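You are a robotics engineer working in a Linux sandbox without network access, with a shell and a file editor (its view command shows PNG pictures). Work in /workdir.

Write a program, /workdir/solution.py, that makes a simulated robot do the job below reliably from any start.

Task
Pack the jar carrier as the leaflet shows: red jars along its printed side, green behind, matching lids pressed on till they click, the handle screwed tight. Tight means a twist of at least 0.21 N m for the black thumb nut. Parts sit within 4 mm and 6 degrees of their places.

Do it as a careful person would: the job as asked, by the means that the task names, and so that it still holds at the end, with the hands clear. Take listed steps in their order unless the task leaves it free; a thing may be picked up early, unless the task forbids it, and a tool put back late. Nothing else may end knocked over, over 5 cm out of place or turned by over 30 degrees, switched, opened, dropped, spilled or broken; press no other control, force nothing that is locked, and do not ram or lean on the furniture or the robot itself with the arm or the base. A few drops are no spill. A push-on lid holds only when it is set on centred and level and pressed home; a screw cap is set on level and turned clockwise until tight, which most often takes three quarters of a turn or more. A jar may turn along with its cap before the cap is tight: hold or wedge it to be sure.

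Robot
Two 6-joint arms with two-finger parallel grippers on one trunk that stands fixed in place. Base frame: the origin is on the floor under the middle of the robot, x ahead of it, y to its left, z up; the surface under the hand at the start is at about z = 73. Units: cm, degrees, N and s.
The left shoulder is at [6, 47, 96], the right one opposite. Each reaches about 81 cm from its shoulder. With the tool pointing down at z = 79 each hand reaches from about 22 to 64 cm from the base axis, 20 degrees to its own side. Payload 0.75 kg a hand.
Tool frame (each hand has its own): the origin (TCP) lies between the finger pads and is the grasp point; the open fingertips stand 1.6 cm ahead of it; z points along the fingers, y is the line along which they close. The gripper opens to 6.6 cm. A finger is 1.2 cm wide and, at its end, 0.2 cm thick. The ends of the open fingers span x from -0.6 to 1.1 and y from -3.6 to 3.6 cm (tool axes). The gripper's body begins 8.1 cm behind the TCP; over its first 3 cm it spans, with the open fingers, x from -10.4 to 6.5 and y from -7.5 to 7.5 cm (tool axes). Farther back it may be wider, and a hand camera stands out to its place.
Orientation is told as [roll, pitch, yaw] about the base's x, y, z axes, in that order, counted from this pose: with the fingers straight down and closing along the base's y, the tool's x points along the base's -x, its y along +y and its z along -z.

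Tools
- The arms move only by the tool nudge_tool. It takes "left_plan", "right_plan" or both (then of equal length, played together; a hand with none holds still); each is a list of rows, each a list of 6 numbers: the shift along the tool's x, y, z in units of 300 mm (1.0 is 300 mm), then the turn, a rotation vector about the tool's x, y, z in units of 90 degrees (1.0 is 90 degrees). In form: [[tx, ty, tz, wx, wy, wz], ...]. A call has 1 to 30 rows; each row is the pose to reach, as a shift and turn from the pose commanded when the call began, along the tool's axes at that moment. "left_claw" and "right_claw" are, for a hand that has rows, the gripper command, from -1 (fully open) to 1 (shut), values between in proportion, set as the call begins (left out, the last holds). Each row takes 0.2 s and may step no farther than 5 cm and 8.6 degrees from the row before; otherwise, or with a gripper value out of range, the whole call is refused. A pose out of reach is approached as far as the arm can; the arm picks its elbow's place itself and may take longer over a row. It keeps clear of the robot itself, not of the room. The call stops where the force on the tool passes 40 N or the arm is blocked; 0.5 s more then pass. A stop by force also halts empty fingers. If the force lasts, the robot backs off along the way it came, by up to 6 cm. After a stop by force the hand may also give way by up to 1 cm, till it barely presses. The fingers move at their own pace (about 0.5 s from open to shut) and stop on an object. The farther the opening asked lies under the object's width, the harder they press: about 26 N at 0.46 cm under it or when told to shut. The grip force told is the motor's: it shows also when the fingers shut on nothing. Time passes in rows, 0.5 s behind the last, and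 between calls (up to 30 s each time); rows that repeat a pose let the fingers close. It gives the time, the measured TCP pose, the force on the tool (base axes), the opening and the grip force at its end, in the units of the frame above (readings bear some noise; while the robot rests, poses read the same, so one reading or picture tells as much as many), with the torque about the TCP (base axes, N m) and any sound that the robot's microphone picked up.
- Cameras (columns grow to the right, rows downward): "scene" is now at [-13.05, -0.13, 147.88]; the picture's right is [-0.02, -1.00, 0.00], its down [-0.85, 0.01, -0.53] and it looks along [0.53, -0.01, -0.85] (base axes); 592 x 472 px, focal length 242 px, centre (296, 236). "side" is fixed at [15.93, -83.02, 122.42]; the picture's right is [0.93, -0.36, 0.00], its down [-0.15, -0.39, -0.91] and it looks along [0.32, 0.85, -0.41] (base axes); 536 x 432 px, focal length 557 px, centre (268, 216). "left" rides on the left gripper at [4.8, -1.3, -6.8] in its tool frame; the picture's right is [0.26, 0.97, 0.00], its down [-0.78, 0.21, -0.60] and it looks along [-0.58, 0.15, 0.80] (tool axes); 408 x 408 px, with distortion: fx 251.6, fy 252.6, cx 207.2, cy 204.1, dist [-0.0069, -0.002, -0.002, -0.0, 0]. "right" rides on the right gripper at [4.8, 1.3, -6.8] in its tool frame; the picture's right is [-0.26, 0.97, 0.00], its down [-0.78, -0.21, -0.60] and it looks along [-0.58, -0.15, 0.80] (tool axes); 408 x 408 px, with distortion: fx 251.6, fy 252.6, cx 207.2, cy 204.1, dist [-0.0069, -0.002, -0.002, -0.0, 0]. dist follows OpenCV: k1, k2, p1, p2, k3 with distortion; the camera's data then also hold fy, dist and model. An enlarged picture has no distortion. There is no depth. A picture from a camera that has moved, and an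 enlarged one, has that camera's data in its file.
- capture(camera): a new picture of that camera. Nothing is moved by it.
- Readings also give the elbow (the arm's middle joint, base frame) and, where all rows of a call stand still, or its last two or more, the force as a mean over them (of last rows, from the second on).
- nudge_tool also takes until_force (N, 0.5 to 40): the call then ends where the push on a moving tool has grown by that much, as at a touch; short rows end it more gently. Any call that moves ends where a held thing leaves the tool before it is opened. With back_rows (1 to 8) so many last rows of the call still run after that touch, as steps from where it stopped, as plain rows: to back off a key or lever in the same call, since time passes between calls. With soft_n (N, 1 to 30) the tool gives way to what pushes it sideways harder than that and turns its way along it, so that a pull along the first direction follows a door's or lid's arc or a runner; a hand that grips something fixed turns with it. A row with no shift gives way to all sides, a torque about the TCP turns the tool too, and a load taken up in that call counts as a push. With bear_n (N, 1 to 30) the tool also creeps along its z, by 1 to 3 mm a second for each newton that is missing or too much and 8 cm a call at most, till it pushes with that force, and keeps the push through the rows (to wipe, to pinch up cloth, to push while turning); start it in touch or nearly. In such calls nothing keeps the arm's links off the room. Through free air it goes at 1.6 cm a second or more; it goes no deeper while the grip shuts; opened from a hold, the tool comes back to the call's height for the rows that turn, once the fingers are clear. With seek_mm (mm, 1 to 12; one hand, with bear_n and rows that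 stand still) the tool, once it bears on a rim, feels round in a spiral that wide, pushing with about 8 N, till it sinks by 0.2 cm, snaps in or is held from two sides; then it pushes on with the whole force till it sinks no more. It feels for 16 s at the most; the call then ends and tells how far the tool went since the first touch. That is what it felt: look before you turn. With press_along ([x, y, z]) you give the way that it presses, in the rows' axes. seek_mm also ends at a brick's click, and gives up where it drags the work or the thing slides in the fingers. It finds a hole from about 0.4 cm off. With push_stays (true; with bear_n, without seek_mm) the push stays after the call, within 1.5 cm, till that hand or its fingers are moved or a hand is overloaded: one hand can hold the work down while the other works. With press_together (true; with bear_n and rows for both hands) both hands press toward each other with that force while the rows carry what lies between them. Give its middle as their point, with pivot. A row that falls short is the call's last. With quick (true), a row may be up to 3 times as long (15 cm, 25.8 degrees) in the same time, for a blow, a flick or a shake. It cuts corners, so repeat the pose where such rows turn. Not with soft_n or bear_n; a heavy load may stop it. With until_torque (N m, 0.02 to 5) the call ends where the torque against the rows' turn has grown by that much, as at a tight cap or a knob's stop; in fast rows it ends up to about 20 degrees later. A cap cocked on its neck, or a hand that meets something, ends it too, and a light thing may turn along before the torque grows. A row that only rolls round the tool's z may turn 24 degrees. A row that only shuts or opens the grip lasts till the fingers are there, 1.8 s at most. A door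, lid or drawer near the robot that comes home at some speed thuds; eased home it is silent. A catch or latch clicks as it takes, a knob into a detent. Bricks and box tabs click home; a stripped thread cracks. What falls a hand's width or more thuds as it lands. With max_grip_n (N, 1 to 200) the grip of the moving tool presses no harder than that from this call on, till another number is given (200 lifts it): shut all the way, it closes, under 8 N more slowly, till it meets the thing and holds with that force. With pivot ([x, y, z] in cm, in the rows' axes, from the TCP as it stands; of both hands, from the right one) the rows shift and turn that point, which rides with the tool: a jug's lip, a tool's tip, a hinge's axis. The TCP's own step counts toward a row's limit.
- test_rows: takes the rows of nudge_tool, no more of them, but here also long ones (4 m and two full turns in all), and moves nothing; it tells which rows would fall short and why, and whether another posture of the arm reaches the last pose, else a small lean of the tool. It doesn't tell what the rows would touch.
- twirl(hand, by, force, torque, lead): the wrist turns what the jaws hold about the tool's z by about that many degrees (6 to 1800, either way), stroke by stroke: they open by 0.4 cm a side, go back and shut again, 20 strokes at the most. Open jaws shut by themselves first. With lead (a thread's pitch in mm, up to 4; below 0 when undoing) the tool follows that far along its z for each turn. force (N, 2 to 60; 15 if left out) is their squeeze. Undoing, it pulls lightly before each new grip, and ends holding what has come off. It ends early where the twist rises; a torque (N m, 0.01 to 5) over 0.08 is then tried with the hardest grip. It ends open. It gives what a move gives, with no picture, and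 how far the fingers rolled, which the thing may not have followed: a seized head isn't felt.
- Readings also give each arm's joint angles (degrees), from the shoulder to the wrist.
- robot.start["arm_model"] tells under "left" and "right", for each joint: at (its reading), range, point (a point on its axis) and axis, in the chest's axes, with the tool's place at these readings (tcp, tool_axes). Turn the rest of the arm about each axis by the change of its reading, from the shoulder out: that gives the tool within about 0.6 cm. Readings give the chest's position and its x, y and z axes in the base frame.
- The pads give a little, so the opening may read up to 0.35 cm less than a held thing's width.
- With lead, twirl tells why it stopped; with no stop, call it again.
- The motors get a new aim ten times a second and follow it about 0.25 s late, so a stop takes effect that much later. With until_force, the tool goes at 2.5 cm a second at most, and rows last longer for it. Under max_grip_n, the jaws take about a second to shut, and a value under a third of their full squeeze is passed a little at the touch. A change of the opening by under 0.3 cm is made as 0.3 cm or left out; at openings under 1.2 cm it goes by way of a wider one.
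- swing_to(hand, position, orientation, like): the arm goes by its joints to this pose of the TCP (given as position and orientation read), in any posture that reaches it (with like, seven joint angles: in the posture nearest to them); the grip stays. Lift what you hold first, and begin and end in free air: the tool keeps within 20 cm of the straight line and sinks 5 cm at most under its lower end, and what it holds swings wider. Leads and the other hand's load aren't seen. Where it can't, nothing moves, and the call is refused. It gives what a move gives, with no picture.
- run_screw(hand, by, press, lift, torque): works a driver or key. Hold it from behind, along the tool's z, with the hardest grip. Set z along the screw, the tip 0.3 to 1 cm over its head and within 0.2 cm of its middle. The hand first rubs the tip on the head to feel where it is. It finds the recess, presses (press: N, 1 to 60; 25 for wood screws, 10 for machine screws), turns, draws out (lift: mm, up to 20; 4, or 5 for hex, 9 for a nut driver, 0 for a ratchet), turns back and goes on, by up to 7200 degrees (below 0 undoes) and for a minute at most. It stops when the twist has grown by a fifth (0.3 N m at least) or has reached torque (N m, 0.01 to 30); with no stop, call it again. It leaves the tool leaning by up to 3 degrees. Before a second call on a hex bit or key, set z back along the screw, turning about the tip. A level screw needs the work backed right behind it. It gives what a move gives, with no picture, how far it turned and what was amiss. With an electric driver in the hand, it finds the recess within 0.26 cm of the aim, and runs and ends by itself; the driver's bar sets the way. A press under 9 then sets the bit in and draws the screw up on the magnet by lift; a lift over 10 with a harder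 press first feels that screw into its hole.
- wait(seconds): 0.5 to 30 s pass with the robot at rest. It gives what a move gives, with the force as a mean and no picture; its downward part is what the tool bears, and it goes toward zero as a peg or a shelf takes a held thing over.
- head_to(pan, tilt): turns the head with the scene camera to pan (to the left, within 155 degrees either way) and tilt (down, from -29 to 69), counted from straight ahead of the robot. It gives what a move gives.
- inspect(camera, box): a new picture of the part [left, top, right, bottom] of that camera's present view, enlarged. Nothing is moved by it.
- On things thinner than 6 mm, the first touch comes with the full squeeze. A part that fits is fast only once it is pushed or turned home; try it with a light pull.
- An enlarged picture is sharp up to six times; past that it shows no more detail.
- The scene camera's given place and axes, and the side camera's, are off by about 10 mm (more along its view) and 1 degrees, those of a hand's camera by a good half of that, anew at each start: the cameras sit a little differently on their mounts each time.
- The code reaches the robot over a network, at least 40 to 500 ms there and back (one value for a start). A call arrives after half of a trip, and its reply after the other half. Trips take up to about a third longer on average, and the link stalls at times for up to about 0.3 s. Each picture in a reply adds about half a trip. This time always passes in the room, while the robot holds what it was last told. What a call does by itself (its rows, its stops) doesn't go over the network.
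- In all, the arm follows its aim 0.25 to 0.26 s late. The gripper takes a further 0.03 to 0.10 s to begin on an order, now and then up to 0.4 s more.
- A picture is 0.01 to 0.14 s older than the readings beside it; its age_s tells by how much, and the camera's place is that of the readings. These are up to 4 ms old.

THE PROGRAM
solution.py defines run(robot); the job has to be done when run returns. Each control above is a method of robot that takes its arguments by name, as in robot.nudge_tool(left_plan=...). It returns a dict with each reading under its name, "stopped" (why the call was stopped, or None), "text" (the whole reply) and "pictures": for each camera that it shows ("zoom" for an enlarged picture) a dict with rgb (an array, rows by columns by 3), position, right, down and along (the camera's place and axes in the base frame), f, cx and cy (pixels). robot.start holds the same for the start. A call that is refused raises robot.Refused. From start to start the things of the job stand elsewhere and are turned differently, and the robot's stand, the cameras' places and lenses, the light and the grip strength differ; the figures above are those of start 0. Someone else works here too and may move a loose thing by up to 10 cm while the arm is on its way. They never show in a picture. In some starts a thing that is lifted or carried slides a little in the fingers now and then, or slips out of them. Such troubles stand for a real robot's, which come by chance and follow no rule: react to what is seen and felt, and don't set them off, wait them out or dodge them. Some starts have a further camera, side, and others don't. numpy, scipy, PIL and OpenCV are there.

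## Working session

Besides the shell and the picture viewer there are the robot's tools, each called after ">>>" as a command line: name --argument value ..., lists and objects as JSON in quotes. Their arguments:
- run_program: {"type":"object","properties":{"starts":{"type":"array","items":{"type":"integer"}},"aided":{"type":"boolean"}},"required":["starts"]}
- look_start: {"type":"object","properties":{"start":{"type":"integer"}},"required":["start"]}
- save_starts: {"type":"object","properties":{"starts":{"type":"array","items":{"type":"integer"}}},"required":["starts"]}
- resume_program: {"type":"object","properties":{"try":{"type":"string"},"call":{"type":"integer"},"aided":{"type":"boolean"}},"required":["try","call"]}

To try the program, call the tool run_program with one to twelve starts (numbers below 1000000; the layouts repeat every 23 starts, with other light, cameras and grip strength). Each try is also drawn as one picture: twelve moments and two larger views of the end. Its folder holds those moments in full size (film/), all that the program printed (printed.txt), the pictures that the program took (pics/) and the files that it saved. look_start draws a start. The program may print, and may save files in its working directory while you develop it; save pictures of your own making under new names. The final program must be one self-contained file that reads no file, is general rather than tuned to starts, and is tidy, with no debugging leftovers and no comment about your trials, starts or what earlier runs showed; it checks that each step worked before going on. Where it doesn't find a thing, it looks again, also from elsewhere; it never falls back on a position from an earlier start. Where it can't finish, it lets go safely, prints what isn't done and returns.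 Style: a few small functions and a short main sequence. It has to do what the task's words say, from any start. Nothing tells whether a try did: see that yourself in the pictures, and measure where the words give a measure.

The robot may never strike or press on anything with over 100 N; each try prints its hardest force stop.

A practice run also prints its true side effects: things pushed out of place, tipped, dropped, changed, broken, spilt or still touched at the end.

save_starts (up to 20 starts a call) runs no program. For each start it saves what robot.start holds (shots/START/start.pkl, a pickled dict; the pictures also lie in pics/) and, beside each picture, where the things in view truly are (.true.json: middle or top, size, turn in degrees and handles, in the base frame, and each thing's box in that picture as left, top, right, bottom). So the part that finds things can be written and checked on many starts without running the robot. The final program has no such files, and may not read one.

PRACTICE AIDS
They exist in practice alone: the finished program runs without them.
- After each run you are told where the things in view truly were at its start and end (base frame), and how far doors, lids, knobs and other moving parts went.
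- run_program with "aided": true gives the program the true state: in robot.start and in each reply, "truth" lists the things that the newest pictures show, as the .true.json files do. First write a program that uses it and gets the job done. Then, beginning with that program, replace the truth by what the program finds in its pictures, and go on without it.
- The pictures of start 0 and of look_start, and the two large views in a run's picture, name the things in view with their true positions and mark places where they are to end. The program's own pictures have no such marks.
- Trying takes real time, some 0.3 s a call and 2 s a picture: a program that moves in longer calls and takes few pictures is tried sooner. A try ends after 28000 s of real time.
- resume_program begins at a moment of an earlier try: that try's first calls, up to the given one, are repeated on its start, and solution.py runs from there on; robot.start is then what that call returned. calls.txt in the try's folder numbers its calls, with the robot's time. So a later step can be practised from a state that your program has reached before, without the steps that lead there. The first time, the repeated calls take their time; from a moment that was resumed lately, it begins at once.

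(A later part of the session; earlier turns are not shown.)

```bash
cd /workdir && cat src/d_world.py
```

```text
# ---------------------------------------------------------------- the things on the table

COUNTS = {"carrier": 1, "jar": 6, "lid": 6, "rack": 1, "long divider": 1, "short divider": 2, "handle": 1, "nut": 2}
LEAST_MERIT = {"carrier": 0.45, "jar": 0.45, "lid": 0.75, "handle": 0.7, "rack": 0.45, "nut": 0.72}
SLACK = spread(0.08, 0.18)
SCENE_DOUBT = spread((1.2, 1.2, 1.8), 1.0)
GROUND = np.array([[(x, y, TABLE) for y in range(-56, 57)] for x in range(24, 86)], float)
BARE_GUESS = np.array([(x, y, TABLE) for x in range(36, 68) for y in range(-34, 35)], float)


def lasting(before, after):
    """The share of an arm's slack that stays as it is when the tool goes from one pose to another."""
    moved = untwist(inv(before) @ after)
    return np.exp(-norm(moved[:3]) / 25 - norm(moved[3:]) / 1.5)


class Hand:
    """What is believed about one arm: its joints, its tool and its camera."""

    def __init__(self, belief, name, start):
        self.name, self.joints, parent = name, [], None
        for degrees in (1.0, 0.6, 0.6, 2.3, 1.6, 2.8):
            parent = Node(belief, parent, np.eye(4), np.zeros((6, 6)))
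            about = [degrees if axis == JOINT_AXES[len(self.joints)] else 0.05 for axis in "xyz"]
            parent.fade(0.0, spread(0.04, about))
            self.joints.append(parent)
        self.tool = Node(belief, parent, shift(WRIST) @ turn("y", 90), SLACK)
        self.read = tool_at(start[name + "_position"], start[name + "_orientation"])
        mount = inv(self.read) @ camera_pose(start["pictures"][name])
        self.camera = Node(belief, self.tool, mount, spread((0.45, 0.45, 0.7), 0.5))
        self.take(start)

    def take(self, reply):
        self.width = reply[self.name + "_gripper_width"]
        self.follow(tool_at(reply[self.name + "_position"], reply[self.name + "_orientation"]))

    def follow(self, read):
        """Moves the believed arm to where the motors read the tool."""
        keep = lasting(self.read, read)
        self.tool.fade(keep, (1 - keep ** 2) * SLACK)
        self.read, self.angles = read, joints_for(self.name, read)
        for node, axis, angle, link in zip(self.joints, JOINT_AXES, self.angles, (0,) + LINKS):
            node.base = (frame(shoulder(self.name)) if node.parent is None else shift(link)) @ turn(axis, angle)

    def view(self, picture):
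        self.follow(camera_pose(picture) @ inv(self.camera.base))
        return View(picture, self.camera)

    def angles_for(self, pose):
        """What the joints will read when the tool truly has this pose."""
        mean, angles = self.tool.belief.mean, joints_for(self.name, pose)
        errors = [twist(mean[node.slot]) for node in self.joints]
        tool = self.tool.base @ twist(lasting(self.tool.pose, pose) * mean[self.tool.slot])
        for _ in range(3):
            true = frame(shoulder(self.name))
            for error, axis, angle, link in zip(errors, JOINT_AXES, angles, (0,) + LINKS):
                true = true @ shift(link) @ turn(axis, angle) @ error
            angles = joints_for(self.name, pose @ inv(true @ tool) @ joint_frames(self.name, angles)[-1])
        return angles

    def hulls(self, camera):
        """The parts of this arm that may stand in a camera's way."""
        hulls = [apply(self.tool.pose, corners) for corners in gripper_hulls(self.name, self.width)]
        return hulls[:4] if camera is self.camera else hulls + [apply(j.pose, LINK_HULL) for j in self.joints[1:3]]

    def calibrate_mount(self, views):
        """Finds where the camera sits on the gripper from the outline of the open fingers. Tells how well that fits."""
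        edges = []
        for corners in (finger_corners(self.width, side) for side in (-1, 1)):
            edges += [line(corners[i], corners[i] + 0.7 * (corners[i + 4] - corners[i]), 0.15) for i in (1, 3)]
            edges.append(line(corners[0], corners[3], 0.06)[2:-2])
        edges, belief, fits = np.vstack(edges), self.camera.belief, []
        prior, shifts = belief.mean.copy(), twists(steps(1.6, 0.08), steps(1.6, 0.08), steps(2.4, 0.24), 0, 0, 0)
        shifts = shifts[np.argsort(-sum(view.edge_scores(inv(self.camera.local @ shifts), edges, 70) for view in views))]
        for _ in range(20):
            belief.mean = prior.copy()
            belief.mean[self.camera.slot] += untwist(shifts[0])
            shown = views[0].at(views[0].free, views[0].project(apply(self.tool.pose, edges[:, :3])))
            sights = [Sight(view, self.tool, edges[shown]) for view in views]
            cov = fit_sights(belief, sights, prior, (6, 4, 3, 2, 2, 1.5))
            fits.append((np.mean([sight.support for sight in sights]), belief.mean, cov))
            shifts = shifts[norm((shifts - shifts[0])[:, :3, 3] * (1, 1, 0.6), axis=1) > 0.25]
        support, belief.mean, belief.cov = max(fits, key=lambda fit: fit[0])
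        return support


class World:
    """Finds the things in pictures and keeps track of them."""

    def __init__(self, start):
        self.belief, self.things = Belief(), []
        self.scene = Node(self.belief, None, camera_pose(start["pictures"]["scene"]), SCENE_DOUBT)
        self.hands = {name: Hand(self.belief, name, start) for name in SIDE}

    def known(self, kind=None):
        return [thing for thing in self.things if not thing.missing and kind in (None, thing.kind)]

    @property
    def carrier(self):
        if not self.known("carrier"):
            raise Trouble("the carrier is not to be seen")
        return self.known("carrier")[0]

    def mask_robot(self, view):
        for hand in self.hands.values():
            view.free &= ~view.cover(hand.hulls(view.camera), 0.15 if view.camera is hand.camera else 0.5)

    def explained(self, view, but=None, margin=0.2):
        """A mask of the pixels that known things account for."""
        return view.cover([apply(pose, solid.corners) for shape, pose in self.bodies(but) for solid in shape.solids],
                          margin)

    def paints(self, view):
        if view.paints is None:
            bare = view.project(BARE_GUESS)
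            clear = view.at(view.free & ~self.explained(view), bare)
            view.learn_paints(bare[clear] if clear.sum() > 10 else np.argwhere(view.free)[::50, ::-1])
        return view.paints

    def paint(self, view, name, points):
        return view.at(self.paints(view)[name], view.project(points))

    def visible(self, view, points, others):
        """Which of these points the camera sees past the (shape, pose) pairs."""
        camera = view.camera.pose
        seen = apply(inv(camera), points)
        shown = view.at(view.free, view.pixels(seen)) & (seen[:, 2] > 2) & (points[:, 2] > TABLE - 0.1)
        for shape, pose in others:
            local, eye = apply(inv(pose), points[shown]), apply(inv(pose), camera[:3, 3])
            rays = (local - eye) / norm(local - eye, axis=1, keepdims=True)
            if shown.any() and norm(np.cross(rays, eye), axis=1).min() < norm(shape.corners, axis=1).max():
                shown[shown] = ~np.any([solid.hides(eye, local) for solid in shape.solids], 0)
        return shown

    def bodies(self, but=None):
        return [(thing.shape, thing.pose) for thing in self.known() if thing is not but]

    def sight(self, view, node, shape, pose, others):
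        """The edges that the view should show of a shape at this pose, or None if they are too few."""
        edges = shape.outline(apply(inv(pose), view.camera.pose[:3, 3]))
        shown = self.visible(view, apply(pose, edges[:, :3]), others + [(shape, pose)])
        return Sight(view, node, edges[shown], shown.mean()) if shown.sum() >= 14 else None

    def sights(self, view):
        bodies = dict(zip(self.known(), self.bodies()))
        sights = (self.sight(view, thing, *body, [b for t, b in bodies.items() if t is not thing])
                  for thing, body in bodies.items())
        return [sight for sight in sights if sight]

    def aim(self, view):
        """Searches a hand camera's pose, where that is too uncertain for edges to be matched at once."""
        sights = [s for s in self.sights(view) if not s.node.holder] if view.camera is not self.scene else []
        if not sights:
            return False
        anchor = (self.known("carrier") or [sights[0].node])[0]
        camera, moves = view.camera.pose, view.camera.relative_jacobian(anchor)
        edges = np.vstack([np.c_[apply(s.node.pose, s.edges[:, :3]), s.edges[:, 3:] @ s.node.pose[:3, :3].T]
                           for s in sights])
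        points, doubt = thinned(edges[:, :3], 50), moves @ self.belief.cov @ moves.T + spread(0.01, 0.01)
        flow = [view.pixels(apply(inv(camera @ twist(1e-4 * axis)), points)) - view.project(points) for axis in np.eye(6)]
        flow = np.reshape(flow, (6, -1)) / 1e-4
        stiffness = flow @ flow.T / len(points)
        blur = np.sqrt(np.trace(stiffness @ doubt))
        if blur < 1.5:
            return False
        random, best = np.random.default_rng(0), np.zeros((1, 6))
        for pixels, count in ((np.inf, int(min(12000, 500 * blur))), (5, 3000), (3, 2000), (2, 1500), (1, 1000)):
            scatter = 1.5 * inv(inv(doubt) + 6 * stiffness / pixels ** 2)
            tries = np.resize(best, (count, 6)) + random.multivariate_normal(np.zeros(6), scatter, count)
            tries = np.vstack([best, tries])
            best = tries[np.argsort(-view.edge_scores(inv(camera @ twists_from(tries)), edges, 300))[:int(count / 60)]]
        steer(view.camera, anchor, best[0])
        return True

    def fit(self, views):
        """Fits the belief's mean to these views. Gives the sights, and the share of their edges that are met."""
        prior = self.belief.mean.copy()
        if any([self.aim(view) for view in views]):
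            fit_sights(self.belief, [s for view in views for s in self.sights(view)], prior, (5, 4))
        sights = [s for view in views for s in self.sights(view)]
        fit_sights(self.belief, sights, prior, (5, 4, 3, 2))
        return sights, sum(s.support * len(s.edges) for s in sights) / max(1, sum(len(s.edges) for s in sights))

    def update(self, views):
        """Takes in what these views show. Gives the support for each thing that they should show well."""
        belief, tries, tool = self.belief, [], views[0].camera.parent
        prior, cov = belief.mean.copy(), belief.cov.copy()
        for extra in (0, 1, 9) if tool else (0,):
            belief.mean, belief.cov = prior.copy(), cov.copy()
            if extra:
                tool.fade(1.0, extra * spread(0.3, 0.7))
            sights, met = self.fit(views)
            tries.append((met - 0.03 * extra ** 0.5, sights, belief.mean, belief.cov))
            if met > 0.72:
                break
        met, sights, belief.mean, belief.cov = max(tries, key=lambda attempt: attempt[0])
        good = [s for s in sights if s.support > 0.5 and met > 0.45]
        belief.cov = fit_sights(belief, good, prior, (2, 2))
        support = {}
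        for sight in sights:
            if sight in good:
                self.note_colour(sight.view, sight.node)
            if sight.share > 0.2:
                support[sight.node] = max(support.get(sight.node, 0), sight.support)
        return support

    def note_colour(self, view, thing):
        if thing.kind in ("jar", "lid"):
            points = apply(thing.pose, LABEL if thing.kind == "jar" else thing.shape.spots)
            points = points[self.visible(view, points, self.bodies())]
            thing.redness += np.sum(self.paint(view, "red", points) - self.paint(view, "green", points))

    def overlaps(self, shape, poses, but):
        """Which of these poses put the shape where a known thing is."""
        spots = apply(poses, shape.spots)[..., :2]
        taken = np.zeros(len(poses), bool)
        for other, pose in self.bodies(but):
            if other is not SHAPES["rack"] or shape.round:
                planes = ConvexHull(apply(pose, other.corners)[:, :2]).equations
                taken |= ((spots @ planes[:, :2].T + planes[:, 2]).max(-1) < 0.1).any(1)
        return taken

    def best_fits(self, view, shape, poses, edges, doubt, apart, tries, thing=None):
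        """The best fits, as (support, pose), of a shape among these poses, tried so many cm apart."""
        poses = poses[np.argsort(-view.edge_scores(inv(view.camera.pose) @ poses, edges))[:3000]]
        fits, others = [], self.bodies(thing)
        while len(poses) and tries:
            sight = self.sight(view, None, shape, poses[0], others)
            if sight and sight.share > 0.12:
                pose = sight.refine(poses[0], doubt)
                fits.append((sight.support, pose))
            ends = apply(poses, shape.corners[[0, -1]])
            poses, tries = poses[norm(ends - ends[0], axis=2).max(1) > apart], tries - 1
        return sorted(fits, key=lambda fit: -fit[0])

    def refind(self, views, thing):
        """Searches near the believed pose of a thing that fits poorly. Tells whether it found a better one."""
        sights = [self.sight(view, thing, thing.shape, thing.pose, self.bodies(thing)) for view in views]
        sight = max(filter(None, sights), key=lambda s: len(s.edges) * s.view.f ** 0.5, default=None)
        if sight is None or thing.kind == "jar" and any(lid.parent is thing for lid in self.known("lid")):
            return False
        sight.measure(thing.pose, 2)
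        if thing.holder:
            tool = thing.holder.tool.pose
            poses = tool @ twists(steps(1.5, 0.15), 0, steps(2.0, 0.15), 0, steps(36, 2), 0) @ thing.local
        else:
            yaws = 0 if thing.shape.round else steps(6, 1)
            poses = thing.pose @ twists(steps(1.8, 0.15), steps(1.8, 0.15), 0, 0, 0, yaws)
        fits = self.best_fits(sight.view, thing.shape, poses, sight.edges, thing.play(), 0.45, 6, thing)
        if not fits or fits[0][0] < max(sight.support + 0.08, 0.7 if thing.holder else 0.6):
            return False
        thing.put(fits[0][1], thing.play() * (1 if thing.parent else 25), thing.parent)
        return True

    def track(self, views, things):
        """Updates the belief, and searches again for those of the things that fit poorly."""
        support = self.update(views)
        moved = [thing for thing in things if support.get(thing, 1) < 0.75 and self.refind(views, thing)]
        return self.update(views) if moved else support

    def likely_poses(self, view, shape):
        """Poses all over the table where the shape's paint shows and no known thing stands."""
        step, paints = 0.35 if shape.round else 0.9, self.paints(view)
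        scale = view.f / norm(view.camera.pose[:3, 3] - (50, 0, TABLE))
        grid = twists(np.arange(28, 80, step), np.arange(-48, 48, step), TABLE, 0, 0, 0)
        pixels = view.project(grid[:, :3, 3])
        grid = grid[view.at(view.free, pixels) & (view.at(cv2.blur(paints["table"], (int(9 * scale),) * 2), pixels) > 0.1)]
        if shape.round:
            poses = grid[self.paint(view, shape.paint, apply(grid, shape.spots)).mean(1) > 0.6]
            if shape is SHAPES["jar"]:
                label = view.project(apply(poses, LABEL[LABEL[:, 0] < -1]))
                poses = poses[view.at(np.maximum(paints["bright"], self.explained(view)), label).mean(1) > 0.15]
            return poses[~self.overlaps(shape, poses, None)]
        rims, to_camera = shape.rims(), inv(view.camera.pose)
        grid = grid[~self.overlaps(SHAPES["nut"], grid, None)]
        poses = np.vstack([grid @ turn("z", yaw) for yaw in np.arange(-90, 90, 5)])
        poses = poses[np.argsort(-view.warm_rims(to_camera @ poses, thinned(rims, 40), 0.7 * scale))[:2000]]
        poses = poses[~self.overlaps(shape, poses, None)][:300]
        poses = (poses[:, None] @ twists((-0.3, 0, 0.3), (-0.3, 0, 0.3), 0, 0, 0, (-1.7, 0, 1.7))).reshape(-1, 4, 4)
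        return poses[np.argsort(-view.warm_rims(to_camera @ poses, thinned(rims, 100), 0.3 * scale))[:1500]]

    def stands_out(self, view, shape, pose):
        """From 0 to 1: whether the shape there covers pixels of its own and has bare table around it."""
        hulls, unexplained = [apply(pose, solid.corners) for solid in shape.solids], ~self.explained(view)
        body = view.cover(hulls, 0) & view.free
        halo = view.cover(hulls, 1.0) & ~view.cover(hulls, 0.3) & view.free & unexplained
        if not body.any() or not halo.any():
            return 0.0
        merit = ramp(unexplained[body].mean(), 0.15, 0.4) * ramp(self.paints(view)["table"][halo].mean(), 0, 0.4)
        if shape.round:
            return merit
        return merit * ramp(view.warm_rims(inv(view.camera.pose) @ pose[None], shape.rims(), 2.5)[0], 0.2, 0.7)

    def labelled(self, view, pose):
        """From 0 to 1: whether a jar at this pose would show a label's colours."""
        points = apply(pose, LABEL)
        points = points[self.visible(view, points, self.bodies() + [(SHAPES["jar"], pose)])]
        return ramp(self.paint(view, "bright", points).mean(), 0, 0.4) if len(points) > 2 else 0.7

    def merit(self, view, shape, support, pose):
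        merit = support * self.stands_out(view, shape, pose)
        return merit * (0.5 + 0.5 * self.labelled(view, pose)) if shape is SHAPES["jar"] else merit

    def discover(self, views, kind, count, least):
        """Looks all over the table for things of a kind, and admits the likeliest till there are `count`."""
        first = not any(thing.kind == kind for thing in self.things)
        racked = [(t.kind, t.local) for t in self.things if getattr(t.parent, "kind", "") == "rack" and not t.lost]
        shape, found = filled_rack(RACKED if first else racked) if kind == "rack" else SHAPES[kind], []
        doubt, apart = (on_table(0.5, 0), 2) if shape.round else (on_table(0.5, 3), 1)
        while len(self.known(kind)) < count:
            found = [fit for fit in found if not self.overlaps(shape, fit[-1][None], None)[0]]
            if max((self.merit(*fit) for fit in found), default=0) < min(least + 0.2, 0.9):
                found = [(view, shape, *fit) for view in views for fit in self.best_fits(
                    view, shape, self.likely_poses(view, shape), shape.edges, doubt, apart, 2 * count + 8)]
            merit, pose = max(((self.merit(*fit), fit[-1]) for fit in found), key=lambda m: m[0], default=(0, None))
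            if merit < least:
                break
            thing = self.admit(kind, pose, on_table(20, 0 if shape.round else 30))
            for divider, place in RACKED if kind == "rack" and first else ():
                self.admit(divider, pose @ place, spread((0.05, 0.3, 0.01), (1, 0.05, 0.5)), thing)

    def level_camera(self, halves):
        """Fits the scene camera's height and slant to the clearest round things."""
        for kind in ("jar", "lid"):
            self.discover(halves, kind, 4, 0.3)
        for _ in range(2):
            self.update(halves)
            self.scene.put(self.scene.pose, SCENE_DOUBT)
            for thing in self.known():
                thing.put(thing.pose, on_table(20, 0))
        for thing in self.known():
            thing.lost = True
        for view in halves:
            view.paints = None

    def survey(self, halves, whole, strict=1.0):
        """Finds whatever is missing in enlarged pictures of the table."""
        for kind, least in LEAST_MERIT.items():
            self.discover(halves if SHAPES[kind].round else [whole], kind, COUNTS[kind], least * strict)
        self.track(halves, self.known())

    def review(self, views):
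        """Gives up the loose things that these views no longer show where they were."""
        for thing in self.known():
            thing.loosen()
        for thing, support in self.track(views, self.known()).items():
            if support < 0.6 and not thing.packed and thing.parent is None:
                thing.lost = True

    def retrieve(self, views, thing, places):
        """Looks for a lost thing about each (parent, pose), and takes the first where it shows."""
        for parent, pose in places:
            thing.lost, thing.holder = False, None
            thing.put(pose, thing.play(), parent)
            if self.track(views, [thing]).get(thing, 0) > 0.7:
                return
        thing.lost = True

    def lacking(self):
        return [kind for kind, count in COUNTS.items() if len(self.known(kind)) < count]

    def map_ground(self, view):
        """Notes how deep each cm of the table's plane lies in bare table (above 0) or in something foreign."""
        bare = np.maximum(self.paints(view)["table"], self.explained(view, margin=0.5))
        bare = view.at(np.where(view.free, bare, 0.5).astype(np.float32), view.project(GROUND))
        inside = (cv2.blur(bare, (2, 2)) > 0.7).astype(np.uint8)
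        self.ground = cv2.distanceTransform(inside, cv2.DIST_L2, 5) - cv2.distanceTransform(1 - inside, cv2.DIST_L2, 5)

    def find_front(self, view):
        """Finds the table's front edge, as the clearest line across the picture in front of all things."""
        nearest = min((apply(pose, shape.corners)[:, 0].min() for shape, pose in self.bodies()), default=40)
        xs, ys, lines = np.arange(25, max(nearest, 28), 0.25), np.arange(-30, 25, 0.5), []
        for slope in steps(0.12, 0.01):
            points = np.stack(np.broadcast_arrays(xs[:, None] + slope * ys, ys, TABLE), -1)
            shades = np.median(view.at(view.image, view.project(points)), 1)
            lines += [(norm(change), x, slope) for change, x in zip(shades[3:] - shades[:-3], xs)]
        _, x, slope = max(lines)
        self.front = min(x + 1.8, nearest), slope

    def inboard(self, points):
        """How far the points lie behind the table's front edge."""
        return points[..., 0] - self.front[0] - self.front[1] * points[..., 1]

    def ground_at(self, points):
        index = np.rint(points[..., :2] - GROUND[0, 0, :2]).astype(int).clip(0, np.subtract(GROUND.shape[:2], 1))
        return self.ground[index[..., 0], index[..., 1]]

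    def admit(self, kind, pose, doubt, parent=None):
        lost = [thing for thing in self.things if thing.lost and thing.kind == kind]
        thing = lost[0] if lost else Thing(self.belief, kind)
        self.things += [] if lost else [thing]
        thing.put(pose, doubt, parent)
        thing.lost, thing.packed, thing.holder, thing.redness = False, False, None, 0.0
        return thing
```

```bash
cd /workdir && cat src/e_planning.py src/f_arm.py
```

```text
# ---------------------------------------------------------------- planning

REACH, NEAR, NEVER = 59.6, 2.0, 1e3
WIDTHS = {"jar": 5.0, "lid": 5.2, "nut": 2.94, "handle": 2.2, "long divider": 0.5, "short divider": 0.5}
LIFTS = {"carrier": 3.0, "long divider": 12.0, "short divider": 5.5, "jar": 6.0, "lid": 3.0, "handle": 4.5, "nut": 3.0}
LEAN_GAINS = {"long divider": 4.7, "short divider": 6.0, "jar": 9.0, "lid": 8.0, "handle": 6.0, "nut": 0.0}
CRAMPED_GAINS = {"jar": -0.5, "lid": 4.0}
LEANS = (0, 8, 15, 21, 27, 33, 38, 43)
Grasp = namedtuple("Grasp", "tool width cost")
Plan = namedtuple("Plan", "cost hand grasp source goal")
NO_PLAN = Plan(NEVER, None, None, None, None)


class Step(namedtuple("Step", "kind colour place hand")):
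    """A thing's place in the carrier, and the hand that usually brings it."""

    def __str__(self):
        return f"{self.colour} {self.kind}".strip()


STEPS = ([Step("long divider", "", shift(0, 0, FLOOR), "right")]
         + [Step("short divider", "", standing(0, y, 90, FLOOR), "right") for y in (CELL_X, -CELL_X)]
         + [Step(kind, colour, shift(x, y, z), hand)
            for kind, z, hand in (("jar", FLOOR, "left"), ("lid", FLOOR + LID_SEAT, "right"))
            for colour, x in (("green", CELL_X), ("red", -CELL_X)) for y in (-CELL_Y, 0, CELL_Y)]
         + [Step("handle", "", shift(0, 0, POST_TOP), "left")]
         + [Step("nut", "", shift(0, STUD_Y * side, HANDLE_TOP), hand) for hand, side in SIDE.items()])
STAGES = (range(0, 3), range(3, 9), range(9, 15), range(15, 16), range(16, 18))


def pinch(x, y, low, heading, lean):
    """The tool's pose with its fingertips about (x, y), reaching down to `low`, and leaning toward the heading."""
    height = low + 0.6 * np.cos(np.radians(lean)) + 0.48 * abs(np.sin(np.radians(lean)))
    return standing(x, y, heading, height) @ turn("y", -lean) @ DOWN @ shift(-PAD_X, 0, 0.6 - TIP)


@functools.cache
def grasps(kind, upright=False):
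    """The ways to hold a thing, in its own frame."""
    if kind == "carrier":
        spots = [(-6.75, y, 2.7, heading, 0.8, 0.1 * abs(y)) for y in (-7, -5, -2, 0, 2, 5, 7) for heading in (-90, 90)]
        spots += [(x, y, 2.7, 0, 1.8, 1.5) for x in (-5.2, -4) for y in (-STUD_Y, STUD_Y)]
        spots += [(0, y, 8.0, heading, 2.2, 2.5) for y in (-STUD_Y, STUD_Y) for heading in (-90, 90)]
    elif SHAPES[kind].round:
        lows = {"jar": (4.0, 4.4), "lid": (0.25,), "nut": (0.55,)}[kind]
        spots = [(-PAD_X * (kind == "nut"), 0, low, 0, WIDTHS[kind], 2.0 * (low - lows[0])) for low in lows]
    else:
        offsets = {"handle": range(-4, 3), "long divider": range(-3, 4), "short divider": (-4.5, -3.7, -3, -2, -1.2)}
        spots = [(0, y, 0.25 if kind == "handle" else 1.8, 90, WIDTHS[kind], 0.08 * y * y) for y in offsets[kind]]
    return [Grasp(pinch(x, y, low, heading, lean), width, cost + lean / 25 + (lean / 35) ** 4)
            for x, y, low, heading, width, cost in spots for lean in ((0,) if upright else LEANS)]


def stances(kind, pose):
    """The poses in which a thing looks just the same."""
    step = 360 if kind == "carrier" else 15 if SHAPES[kind].round else 180
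    return np.array([pose @ turn("z", angle) for angle in range(0, 360, step)])


@functools.cache
def gripper_points(hand, width):
    """Points on the gripper, and the room that each of them needs."""
    hulls = gripper_hulls(hand, width)
    fingers = np.vstack([np.vstack([corners, skin(corners, 0.45)]) for corners in hulls[:2]])
    body = np.vstack([np.vstack([corners, skin(corners, 1.1)]) for corners in hulls[2:]])
    return np.vstack([fingers, body]), np.r_[np.full(len(fingers), 0.08), np.full(len(body), 0.4)]


def gaps_to(bodies, points, needs=0.0):
    """For each body and each row of points, the least gap between them, up to NEAR."""
    gaps, needs = np.full((len(bodies), len(points)), NEAR), np.broadcast_to(needs, points.shape[:2])
    rows, columns = np.nonzero(points[..., 2] < TABLE + STUD_TOP + 2 * NEAR)
    points, needs = points[rows, columns], needs[rows, columns]
    for gap, (shape, pose) in zip(gaps, bodies):
        corners = apply(pose, shape.corners)
        near = np.flatnonzero(points[:, 2] < corners[:, 2].max() + NEAR + 0.4)
        near = near[(np.abs(points[near, :2] - pose[:2, 3]) < shape.radius + NEAR + 0.4).all(1)]
        local = apply(inv(pose), points[near])
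        np.minimum.at(gap, rows[near], np.min([solid.gaps(local) for solid in shape.solids], 0) - needs[near])
    return gaps


@functools.cache
def gripper_solids(hand, width):
    return [Solid(corners) for corners in gripper_hulls(hand, width)]


def gripper_gaps(bodies, hand, width, tools):
    """For each body and each tool pose, the room to spare between the two. The studs are too thin to be
    met by the gripper's points, so they are tested against its solids."""
    points, needs = gripper_points(hand, round(width, 1))
    gaps = gaps_to(bodies, apply(tools, points), needs)
    for gap, (shape, pose) in zip(gaps, bodies):
        if shape is SHAPES["carrier"]:
            studs = apply(inv(tools) @ pose, STUD_AXES)
            for solid in gripper_solids(hand, round(width, 1)):
                np.minimum(gap, solid.distances(studs).min(1) - STUD_RADIUS - 0.3, out=gap)
    return gaps


@contextlib.contextmanager
def supposing(thing, pose, gone=()):
    """For a while, the thing is believed to have this pose and the others to be gone."""
    base = thing.base
    thing.base = thing.local @ inv(thing.pose) @ pose @ inv(thing.local) @ base
    for other in gone:
        other.lost = True
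    try:
        yield
    finally:
        thing.base = base
        for other in gone:
            other.lost = False


def heading_of(hand, tool):
    """The direction of the arm, and how far the gripper is turned from it."""
    wrist = wrist_reach(hand, tool)
    arm = np.degrees(np.arctan2(wrist[..., 1], wrist[..., 0]))
    return arm, (np.degrees(np.arctan2(-tool[..., 0, 1], tool[..., 1, 1])) - arm + 180) % 360 - 180


def within_reach(hand, tool):
    """The same pose, drawn level toward the shoulder if it is out of reach."""
    wrist = wrist_reach(hand, tool)
    excess = max(0.0, 1 - np.sqrt(REACH ** 2 - wrist[2] ** 2) / norm(wrist[:2]))
    return shift(*(-excess * wrist[:2])) @ tool


def raised(pose, z):
    return shift(0, 0, z - pose[2, 3]) @ pose


def sweep(hand, start, end, step):
    """Poses after `start` up to `end`, about `step` cm apart, with the wrist on a straight line."""
    headings = [sum(heading_of(hand, pose)) for pose in (start, end)]
    first, last = (turn("z", -heading) @ frame(rotation=pose[:3, :3]) for heading, pose in zip(headings, (start, end)))
    bend = untwist(inv(first) @ last)
    count = int(max(norm(end[:3, 3] - start[:3, 3]) / step, abs(headings[1] - headings[0]) / (2.2 * step),
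                    np.degrees(norm(bend)) / (2 * step))) + 1
    poses = []
    for share in np.arange(1, count + 1) / count:
        wrist = shoulder(hand) + (1 - share) * wrist_reach(hand, start) + share * wrist_reach(hand, end)
        heading = (1 - share) * headings[0] + share * headings[1]
        poses.append(frame(wrist) @ turn("z", heading) @ first @ twist(share * bend) @ shift(0, 0, WRIST))
    return poses


class Planner:
    """Chooses grasps, paths and places from what the world is believed to be."""

    def __init__(self, world):
        self.world = world

    def costs(self, hand, tools, widths, bodies, lift, slack):
        """How awkward each tool pose is, if it is to be left straight upward by `lift`."""
        reach = np.maximum(*(norm(wrist_reach(hand, shift(0, 0, z) @ tools), axis=1) for z in (0, lift)))
        twisted = np.abs(heading_of(hand, tools)[1])
        costs = np.where((reach > REACH + slack) | (twisted > 140), NEVER, ramp(reach, 56.5, REACH) ** 2 + (twisted / 110) ** 2)
        for width in set(widths[costs < NEVER]):
            rows = np.flatnonzero((costs < NEVER) & (widths == width))
            points, needs = gripper_points(hand, round(width, 1))
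            points = apply(tools[rows], points)
            height = points[..., 2] - TABLE
            gaps = np.vstack([gripper_gaps(bodies, hand, width, tools[rows]),
                              (height[:, needs > 0.1].min(1) - 0.5).clip(None, NEAR)])
            foreign = (1.5 - self.world.ground_at(points)).clip(0, 4) * ramp(-height, -22, -6) * (self.world.inboard(points) > 2)
            costs[rows] += np.where(gaps < -slack, NEVER, 0.8 / (gaps.clip(0) + 0.15) - 0.8 / (NEAR + 0.15)).sum(0)
            costs[rows] += foreign.max(1)
        return costs

    def stance_costs(self, hand, thing, pose, options, room, slack=0.0):
        """For each grasp, the cost of the best stance of the thing at this pose, and that stance."""
        poses = stances(thing.kind, pose)
        tools = np.vstack([poses @ grasp.tool for grasp in options])
        widths = np.repeat([min(6.6, grasp.width + room) for grasp in options], len(poses))
        with supposing(thing, pose):
            bodies = self.world.bodies(thing if thing.shape.round else None)
        lift = LIFTS[thing.kind] if self.in_carrier(pose) else min(3.0, LIFTS[thing.kind])
        costs = self.costs(hand, tools, widths, bodies, lift, slack).reshape(len(options), -1)
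        return costs.min(1), poses[costs.argmin(1)]

    def in_carrier(self, pose):
        return (np.abs(apply(inv(self.world.carrier.pose), pose[:3, 3])[:2]) < (7.15, 11.45)).all()

    def ends(self, thing, pose, room, upright=False):
        return {hand: self.stance_costs(hand, thing, pose, grasps(thing.kind, upright), room) for hand in SIDE}

    def join(self, thing, sources, goals, upright=False):
        """The best plan between a source and a goal, both as `ends` gives them."""
        options = grasps(thing.kind, upright)
        return min((Plan(grasp.cost + sources[hand][0][k] + goals[hand][0][k], hand, grasp, sources[hand][1][k],
                         goals[hand][1][k]) for hand in sources for k, grasp in enumerate(options)), key=lambda p: p.cost)

    def direct(self, thing, goal):
        upright = thing.kind == "nut" and self.in_carrier(goal)
        return self.join(thing, self.ends(thing, thing.pose, 1.4, upright), self.ends(thing, goal, 0.8, upright), upright)

    def free_spots(self, thing, first, then, reserved, count=12):
        """Roomy spots on the bare table to which one hand can bring a thing for another, the best first."""
        spots = GROUND.reshape(-1, 3)
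        spots = spots[np.abs(spots[:, 1]) < 40]
        spots = spots[np.minimum(self.world.ground_at(spots), self.world.inboard(spots) + 1) > thing.shape.radius + 1.5]
        rim = ring(thing.shape.radius, 0.5, 12)[:, :3]
        near, far = (gaps_to(self.world.bodies(thing) + reserved, spots[:, None] + rim * (k, k, 1)) for k in (1, 1 + 2 / thing.shape.radius))
        easy = {first: max(56, norm(thing.pose[:2, 3] - shoulder(first)[:2]) - 3), OTHER[first]: 56, then: 56}
        beyond = {hand: norm(spots[:, :2] - shoulder(hand)[:2], axis=1) - easy[hand] for hand in SIDE}
        costs = (NEVER * (near.min(0) < 0.8) + (2 * NEAR - near - far).sum(0) + 0.04 * norm(spots - thing.pose[:3, 3], axis=1)
                 + sum(0.05 * beyond[hand].clip(0) ** 2 if hand in (first, then) else 0.2 * (8 - beyond[hand]).clip(0) for hand in SIDE))
        chosen = []
        while len(chosen) < count and costs.min() < NEVER:
            chosen.append(spots[costs.argmin()])
            costs[norm(spots - chosen[-1], axis=1) < 3.5] = NEVER
        return [frame(spot) for spot in chosen]

    def via_table(self, thing, goal, hand, reserved=()):
        """The best plan to set a thing down where that hand can take it on, to `goal` if one is given."""
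        upright, plans = thing.kind == "nut", []
        sources = self.ends(thing, thing.pose, 1.4)
        goals = None if goal is None else self.ends(thing, goal, 0.8, upright)
        first = min(SIDE, key=lambda name: sources[name][0].min() - 6 * (name == hand))
        for spot in self.free_spots(thing, first, hand, list(reserved)):
            there = self.ends(thing, spot, 1.4)
            plan = self.join(thing, {first: sources[first]}, there)
            onward = self.ends(thing, spot, 1.4, True) if upright else there
            rest = onward[hand][0].min() if goal is None else self.join(thing, onward, goals, upright).cost
            plans.append(plan._replace(cost=plan.cost + rest))
        return min(plans, key=lambda plan: plan.cost, default=NO_PLAN)

    def onward(self, things, goal, hand):
        """The best next move of one of the things toward a goal, as (plan, thing, whether it ends on the table)."""
        moves = [(self.direct(thing, goal), thing, False) for thing in things]
        if things and "divider" not in things[0].kind and min(plan.cost for plan, _, _ in moves) > 7:
            thing = min(things, key=lambda thing: norm(thing.pose[:3, 3] - shoulder(hand)))
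            moves.append((self.via_table(thing, goal, hand), thing, True))
        return min(moves, key=lambda move: move[0].cost + 2 * move[2], default=(NO_PLAN, None, False))

    def strain(self, poses, steps):
        """Roughly how hard these steps are to reach, for each pose of the carrier."""
        total = 0.0
        for step in steps:
            places, height = apply(poses, step.place[None, :3, 3])[:, 0], step.place[2, 3] + LIFTS[step.kind] + 22
            handover = 6.0 if step.kind == "jar" else 2.0
            upright, costs = np.sqrt(REACH ** 2 - (TABLE + height - shoulder("left")[2]) ** 2), []
            for hand, side in SIDE.items():
                behind_stud = step.place[0, 3] > 0 and step.place[1, 3] * side > CELL_X
                gain = (CRAMPED_GAINS if behind_stud else LEAN_GAINS)[step.kind]
                short = norm(places[:, :2] - shoulder(hand)[:2], axis=1) - upright - gain
                costs.append(ramp(short, -3, 0) ** 2 + 8 * ramp(short, -0.8, 0.2) + short.clip(0) + handover * (hand != step.hand))
            total += np.min(costs, 0)
        return total

    def slide(self, poses):
        """The carrier's poses on its way to each of these."""
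        start, shares = self.world.carrier.pose, np.linspace(0.15, 1, 8)
        return np.array([[start @ twist(share * untwist(inv(start) @ pose)) for share in shares] for pose in poses])

    def work_poses(self, steps):
        """Poses for the carrier as (cost, pose, things in the way), the best first."""
        carrier = self.world.carrier
        rim = carrier.shape.solids[0].edges[:, :3]
        rim = rim[rim[:, 2] > FLOOR - 0.01][::3]
        poses = twists(np.arange(40, 53), np.arange(-8, 22), TABLE, 0, 0, yaw_of(carrier.pose) + np.arange(-12, 13, 4))
        fixed = [(thing.shape, thing.pose) for thing in self.world.known("rack")]
        poses = poses[(self.world.inboard(apply(poses, rim)).min(1) > 0.5) & (gaps_to(fixed, apply(poses, rim)).min(0) > 0.5)]
        poses = poses[np.argsort(self.strain(poses, steps))[:1200]]
        loose = [thing for thing in self.world.known() if carrier not in thing.chain()]
        gaps = gaps_to([(t.shape, t.pose) for t in loose], apply(self.slide(poses), rim).reshape(len(poses), -1, 3))
        gaps += (1.0 - gaps_to([(t.shape, t.pose) for t in loose], apply(carrier.pose, rim)[None])).clip(0, 0.6)
        prices = np.array([[{"nut": 1.0, "lid": 2.0, "jar": 2.5, "handle": 8.0}.get(thing.kind, NEVER)] for thing in loose])
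        moves = np.array([untwist(inv(carrier.pose) @ pose) for pose in poses])
        costs = (self.strain(poses, steps) + np.where(gaps < 0.9, prices, 0.5 * (NEAR - gaps.clip(None, NEAR))).sum(0)
                 + 0.1 * norm(moves[:, :3], axis=1) + 6 * np.abs(moves[:, 5]))
        while costs.min() < NEVER:
            best = costs.argmin()
            yield costs[best], poses[best], [thing for thing, gap in zip(loose, gaps[:, best]) if gap < 0.9]
            costs[norm(moves[:, [0, 1, 5]] * (1, 1, 12) - moves[best, [0, 1, 5]] * (1, 1, 12), axis=1) < 2.5] = NEVER

    def route(self, hand, start, end, width, load=None, step=3.0):
        """Legs of poses from `start` up, across and down to `end`, as low as is safe."""
        bodies, points = self.world.bodies(load), gripper_points(hand, round(width, 1))[0]
        carried = apply(load.local, load.shape.skin) if load else points[:1]
        lowest = min(start[2, 3], end[2, 3])
        for z in np.r_[np.arange(lowest, TABLE + 26, 1.5), TABLE + 26]:
            first, last = (within_reach(hand, raised(pose, max(z, pose[2, 3]))) for pose in (start, end))
            across = np.array([first] + sweep(hand, first, last, 1.5))
            swept = apply(across, np.vstack([points, carried]))
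            room = np.vstack([gripper_gaps(bodies, hand, width, across), gaps_to(bodies, apply(across, carried)),
                              swept[..., 2].min(1) - TABLE]).min(0)
            away = norm(across[:, None, :2, 3] - [start[:2, 3], end[:2, 3]], axis=2).min(1)
            foreign = (self.world.ground_at(swept) < 0) & (swept[..., 2] < TABLE + 12) & (self.world.inboard(swept) > 2)
            if (room >= 0.9 + 0.9 * ramp(away, 0, 6)).all() and not foreign[away > 6].any():
                break
        return [sweep(hand, a, b, step) for a, b in ((start, first), (first, last), (last, end)) if norm(a - b) > 0.05]

# ---------------------------------------------------------------- moving an arm

STIFFNESS = np.array([130, 245, 245, 50, 50, 12])
FRICTION = np.array([0.22, 0.72, 0.35, 0.1, 0.05, 0.25])
LEARNING = np.array([0.6, 0.6, 0.6, 0.3, 0.3, 0.3])
MOST_BIAS = np.array([0.8, 1.2, 2.5, 0.5, 1.0, 0.6])
WRIST_TURN = 158.0
WEIGHTS = {"jar": 1.8, "handle": 0.5}
PARKS = {hand: ([30, 38 * side, 100], [0, -40, -62 * side]) for hand, side in SIDE.items()}


def giving(hand, angles, weight, point):
    """How far each joint gives under a weight at a point, which is told from the joints' frames."""
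    frames = np.array(joint_frames(hand, angles))
    axes = frames[np.arange(6), :3, ["xyz".index(axis) for axis in JOINT_AXES]]
    torques = (axes * np.cross(point - frames[:6, :3, 3], (0, 0, -weight))).sum(1) / 100
    return np.degrees(torques / STIFFNESS)


def sagging(angles):
    """How far the joints give under the arm's own weight."""
    upper, fore, tool = np.cos(np.radians(np.cumsum(angles[[1, 2, 4]])))
    return np.array([0, 0.42 * upper + 0.94 * fore + 0.2 * tool, 0.58 * fore + 0.2 * tool, 0, 0, 0])


class Arm:
    """Brings the tool to true poses, leading each joint's command by its sag and friction."""

    def __init__(self, robot, hand):
        self.robot, self.hand, self.name = robot, hand, hand.name
        self.bias, self.drag, self.command = np.zeros(6), np.zeros(6), hand.read
        self.parked, self.adrift, self.load, self.reply, self.heard = False, True, None, robot.start, ""

    @property
    def pose(self):
        return self.hand.tool.pose

    def reading(self, name):
        return self.reply[f"{self.name}_{name}"]

    def call(self, tool, **arguments):
        try:
            self.reply = getattr(self.robot, tool)(**arguments)
        except self.robot.Refused as refusal:
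            raise Trouble(f"a move was refused: {refusal}") from refusal
        self.hand.take(self.reply)
        self.heard += "".join(line for line in self.reply["text"].splitlines() if line.startswith("heard"))
        return self.reply

    def holds(self, kind):
        """Whether the fingers are as far apart as they are on such a thing."""
        return 0.8 * WIDTHS[kind] < self.hand.width + 0.15 < WIDTHS[kind] + 0.5

    def swing_to_park(self):
        position, orientation = PARKS[self.name]
        self.call("swing_to", hand=self.name, position=position, orientation=orientation)
        self.command, self.drag, self.parked, self.adrift = tool_at(position, orientation), np.zeros(6), True, False

    def lead(self, angles, push=0.0):
        """How far the commands have to lead the joints for the tool to push down with that force."""
        weight = WEIGHTS.get(self.load.kind, 0) if self.load else 0
        return (self.bias + FRICTION * self.drag - sagging(angles)
                + giving(self.name, angles, push - weight, joint_frames(self.name, angles)[-1][:3, 3]))

    def commands_for(self, poses, pushes=0.0):
        commands, turned = [], self.hand.angles
        for angles, push in zip(map(self.hand.angles_for, poses), np.broadcast_to(pushes, len(poses))):
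            moving = np.abs(angles - turned) > 0.08
            self.drag, turned = np.where(moving, np.sign(angles - turned), self.drag), np.where(moving, angles, turned)
            command = joint_frames(self.name, angles + self.lead(angles, push))[-1]
            last = commands[-1] if commands else self.command
            change = untwist(inv(last) @ command)
            count = int(max(norm(change[:3]) / 4.8, np.degrees(norm(change[3:])) / 8.2)) + 1
            commands += [last @ twist(change * (k + 1) / count) for k in range(count)]
        return commands

    def send(self, commands, opening=None, **options):
        """Plays the commands, in as many calls as it takes. Tells whether they ended on a torque that was asked."""
        if opening is not None:
            options[self.name + "_claw"] = float(np.clip(1 - opening / 3.3, -1, 1))
        for first in range(0, len(commands), 30):
            chunk = commands[first:first + 30]
            rows = [(untwist(inv(self.command) @ command) / np.repeat((30, np.pi / 2), 3)).tolist() for command in chunk]
            self.call("nudge_tool", **{self.name + "_plan": rows}, **options)
            self.command, self.parked = chunk[-1], False
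            if self.reply["stopped"]:
                self.lose_command()
                if "until_torque" in options and "torque" in self.reply["stopped"]:
                    return True
                raise Trouble(self.reply["stopped"])
            if self.load and not self.holds(self.load.kind):
                raise Trouble(f"the {self.load} slipped out")
        return False

    def lose_command(self):
        """After a call that moved the command by itself, it is taken to be where the joints would rest."""
        self.drag, self.adrift = np.zeros(6), True
        self.command = joint_frames(self.name, self.hand.angles + self.lead(self.hand.angles))[-1]

    def move(self, *legs, opening=None, free=True):
        """Goes along legs of poses, with a short halt after each. In free air it learns how the joints sag."""
        self.send(self.commands_for([pose for leg in legs for pose in leg + leg[-1:]]), opening)
        if free:
            angles = self.hand.angles
            error = joints_for(self.name, self.command) - angles - self.lead(angles)
            self.bias = np.clip(self.bias + LEARNING * error.clip(-1, 1), -MOST_BIAS, MOST_BIAS)

    def press(self, pose, force, start=0.0):
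        """Pushes straight down with a force that grows to so many N, if the tool is held at this pose."""
        pushes = np.r_[np.linspace(start, force, int(abs(force - start) / 2.5) + 2)[1:], force]
        self.send(self.commands_for([within_reach(self.name, pose)] * len(pushes), pushes))

    def rub(self, pose, force, radius):
        """Feels round a pose in a spiral that wide, pushing down with that force."""
        shares = np.linspace(0, 1, 30)
        spiral = [shift(*(radius * share * turn("z", 1080 * share)[:2, 0])) @ pose for share in shares]
        self.send(self.commands_for([within_reach(self.name, pose) for pose in spiral], force))

    def through(self, *poses, step=0.5, **options):
        """Goes slowly from pose to pose."""
        poses = [within_reach(self.name, pose) for pose in poses]
        self.move(*(sweep(self.name, a, b, step) for a, b in zip([self.pose] + poses, poses)), **options)

    def lower(self, pose, **options):
        """Comes onto a pose from straight above, so that friction always acts on the joints alike."""
        self.through(raised(pose, max(self.pose[2, 3] - 0.3, pose[2, 3] + 0.5)), pose, **options)

    def miss(self, pose, lever=3.0):
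        """How far sideways the tool is from a pose, with its turn counted at so many cm."""
        return np.hypot(norm(pose[:2, 3] - self.pose[:2, 3]), lever * norm(untwist(inv(pose) @ self.pose)[3:]))

    def roll(self, angle, step=23.0, **options):
        """Turns the last joint alone, clockwise for a tool that points down."""
        angles = np.linspace(0, angle, int(abs(angle) / step) + 2)
        return self.send([self.command @ turn("z", value) for value in np.r_[angles[1:], angle, angle]], **options)

    def screw(self, step):
        """Turns what is gripped as far as the wrist goes or till it binds. Tells the greatest twist that was read."""
        twists = [0.0]
        if self.roll(WRIST_TURN - self.hand.angles[5], step, until_torque=0.15):
            while len(twists) < 6 and max(twists) < 0.37:
                self.roll(2.0)
                twists.append(self.reading("wrist_torque")[2])
        return max(twists)

    def grip(self, opening):
        self.send([self.command] * 3, opening)
```

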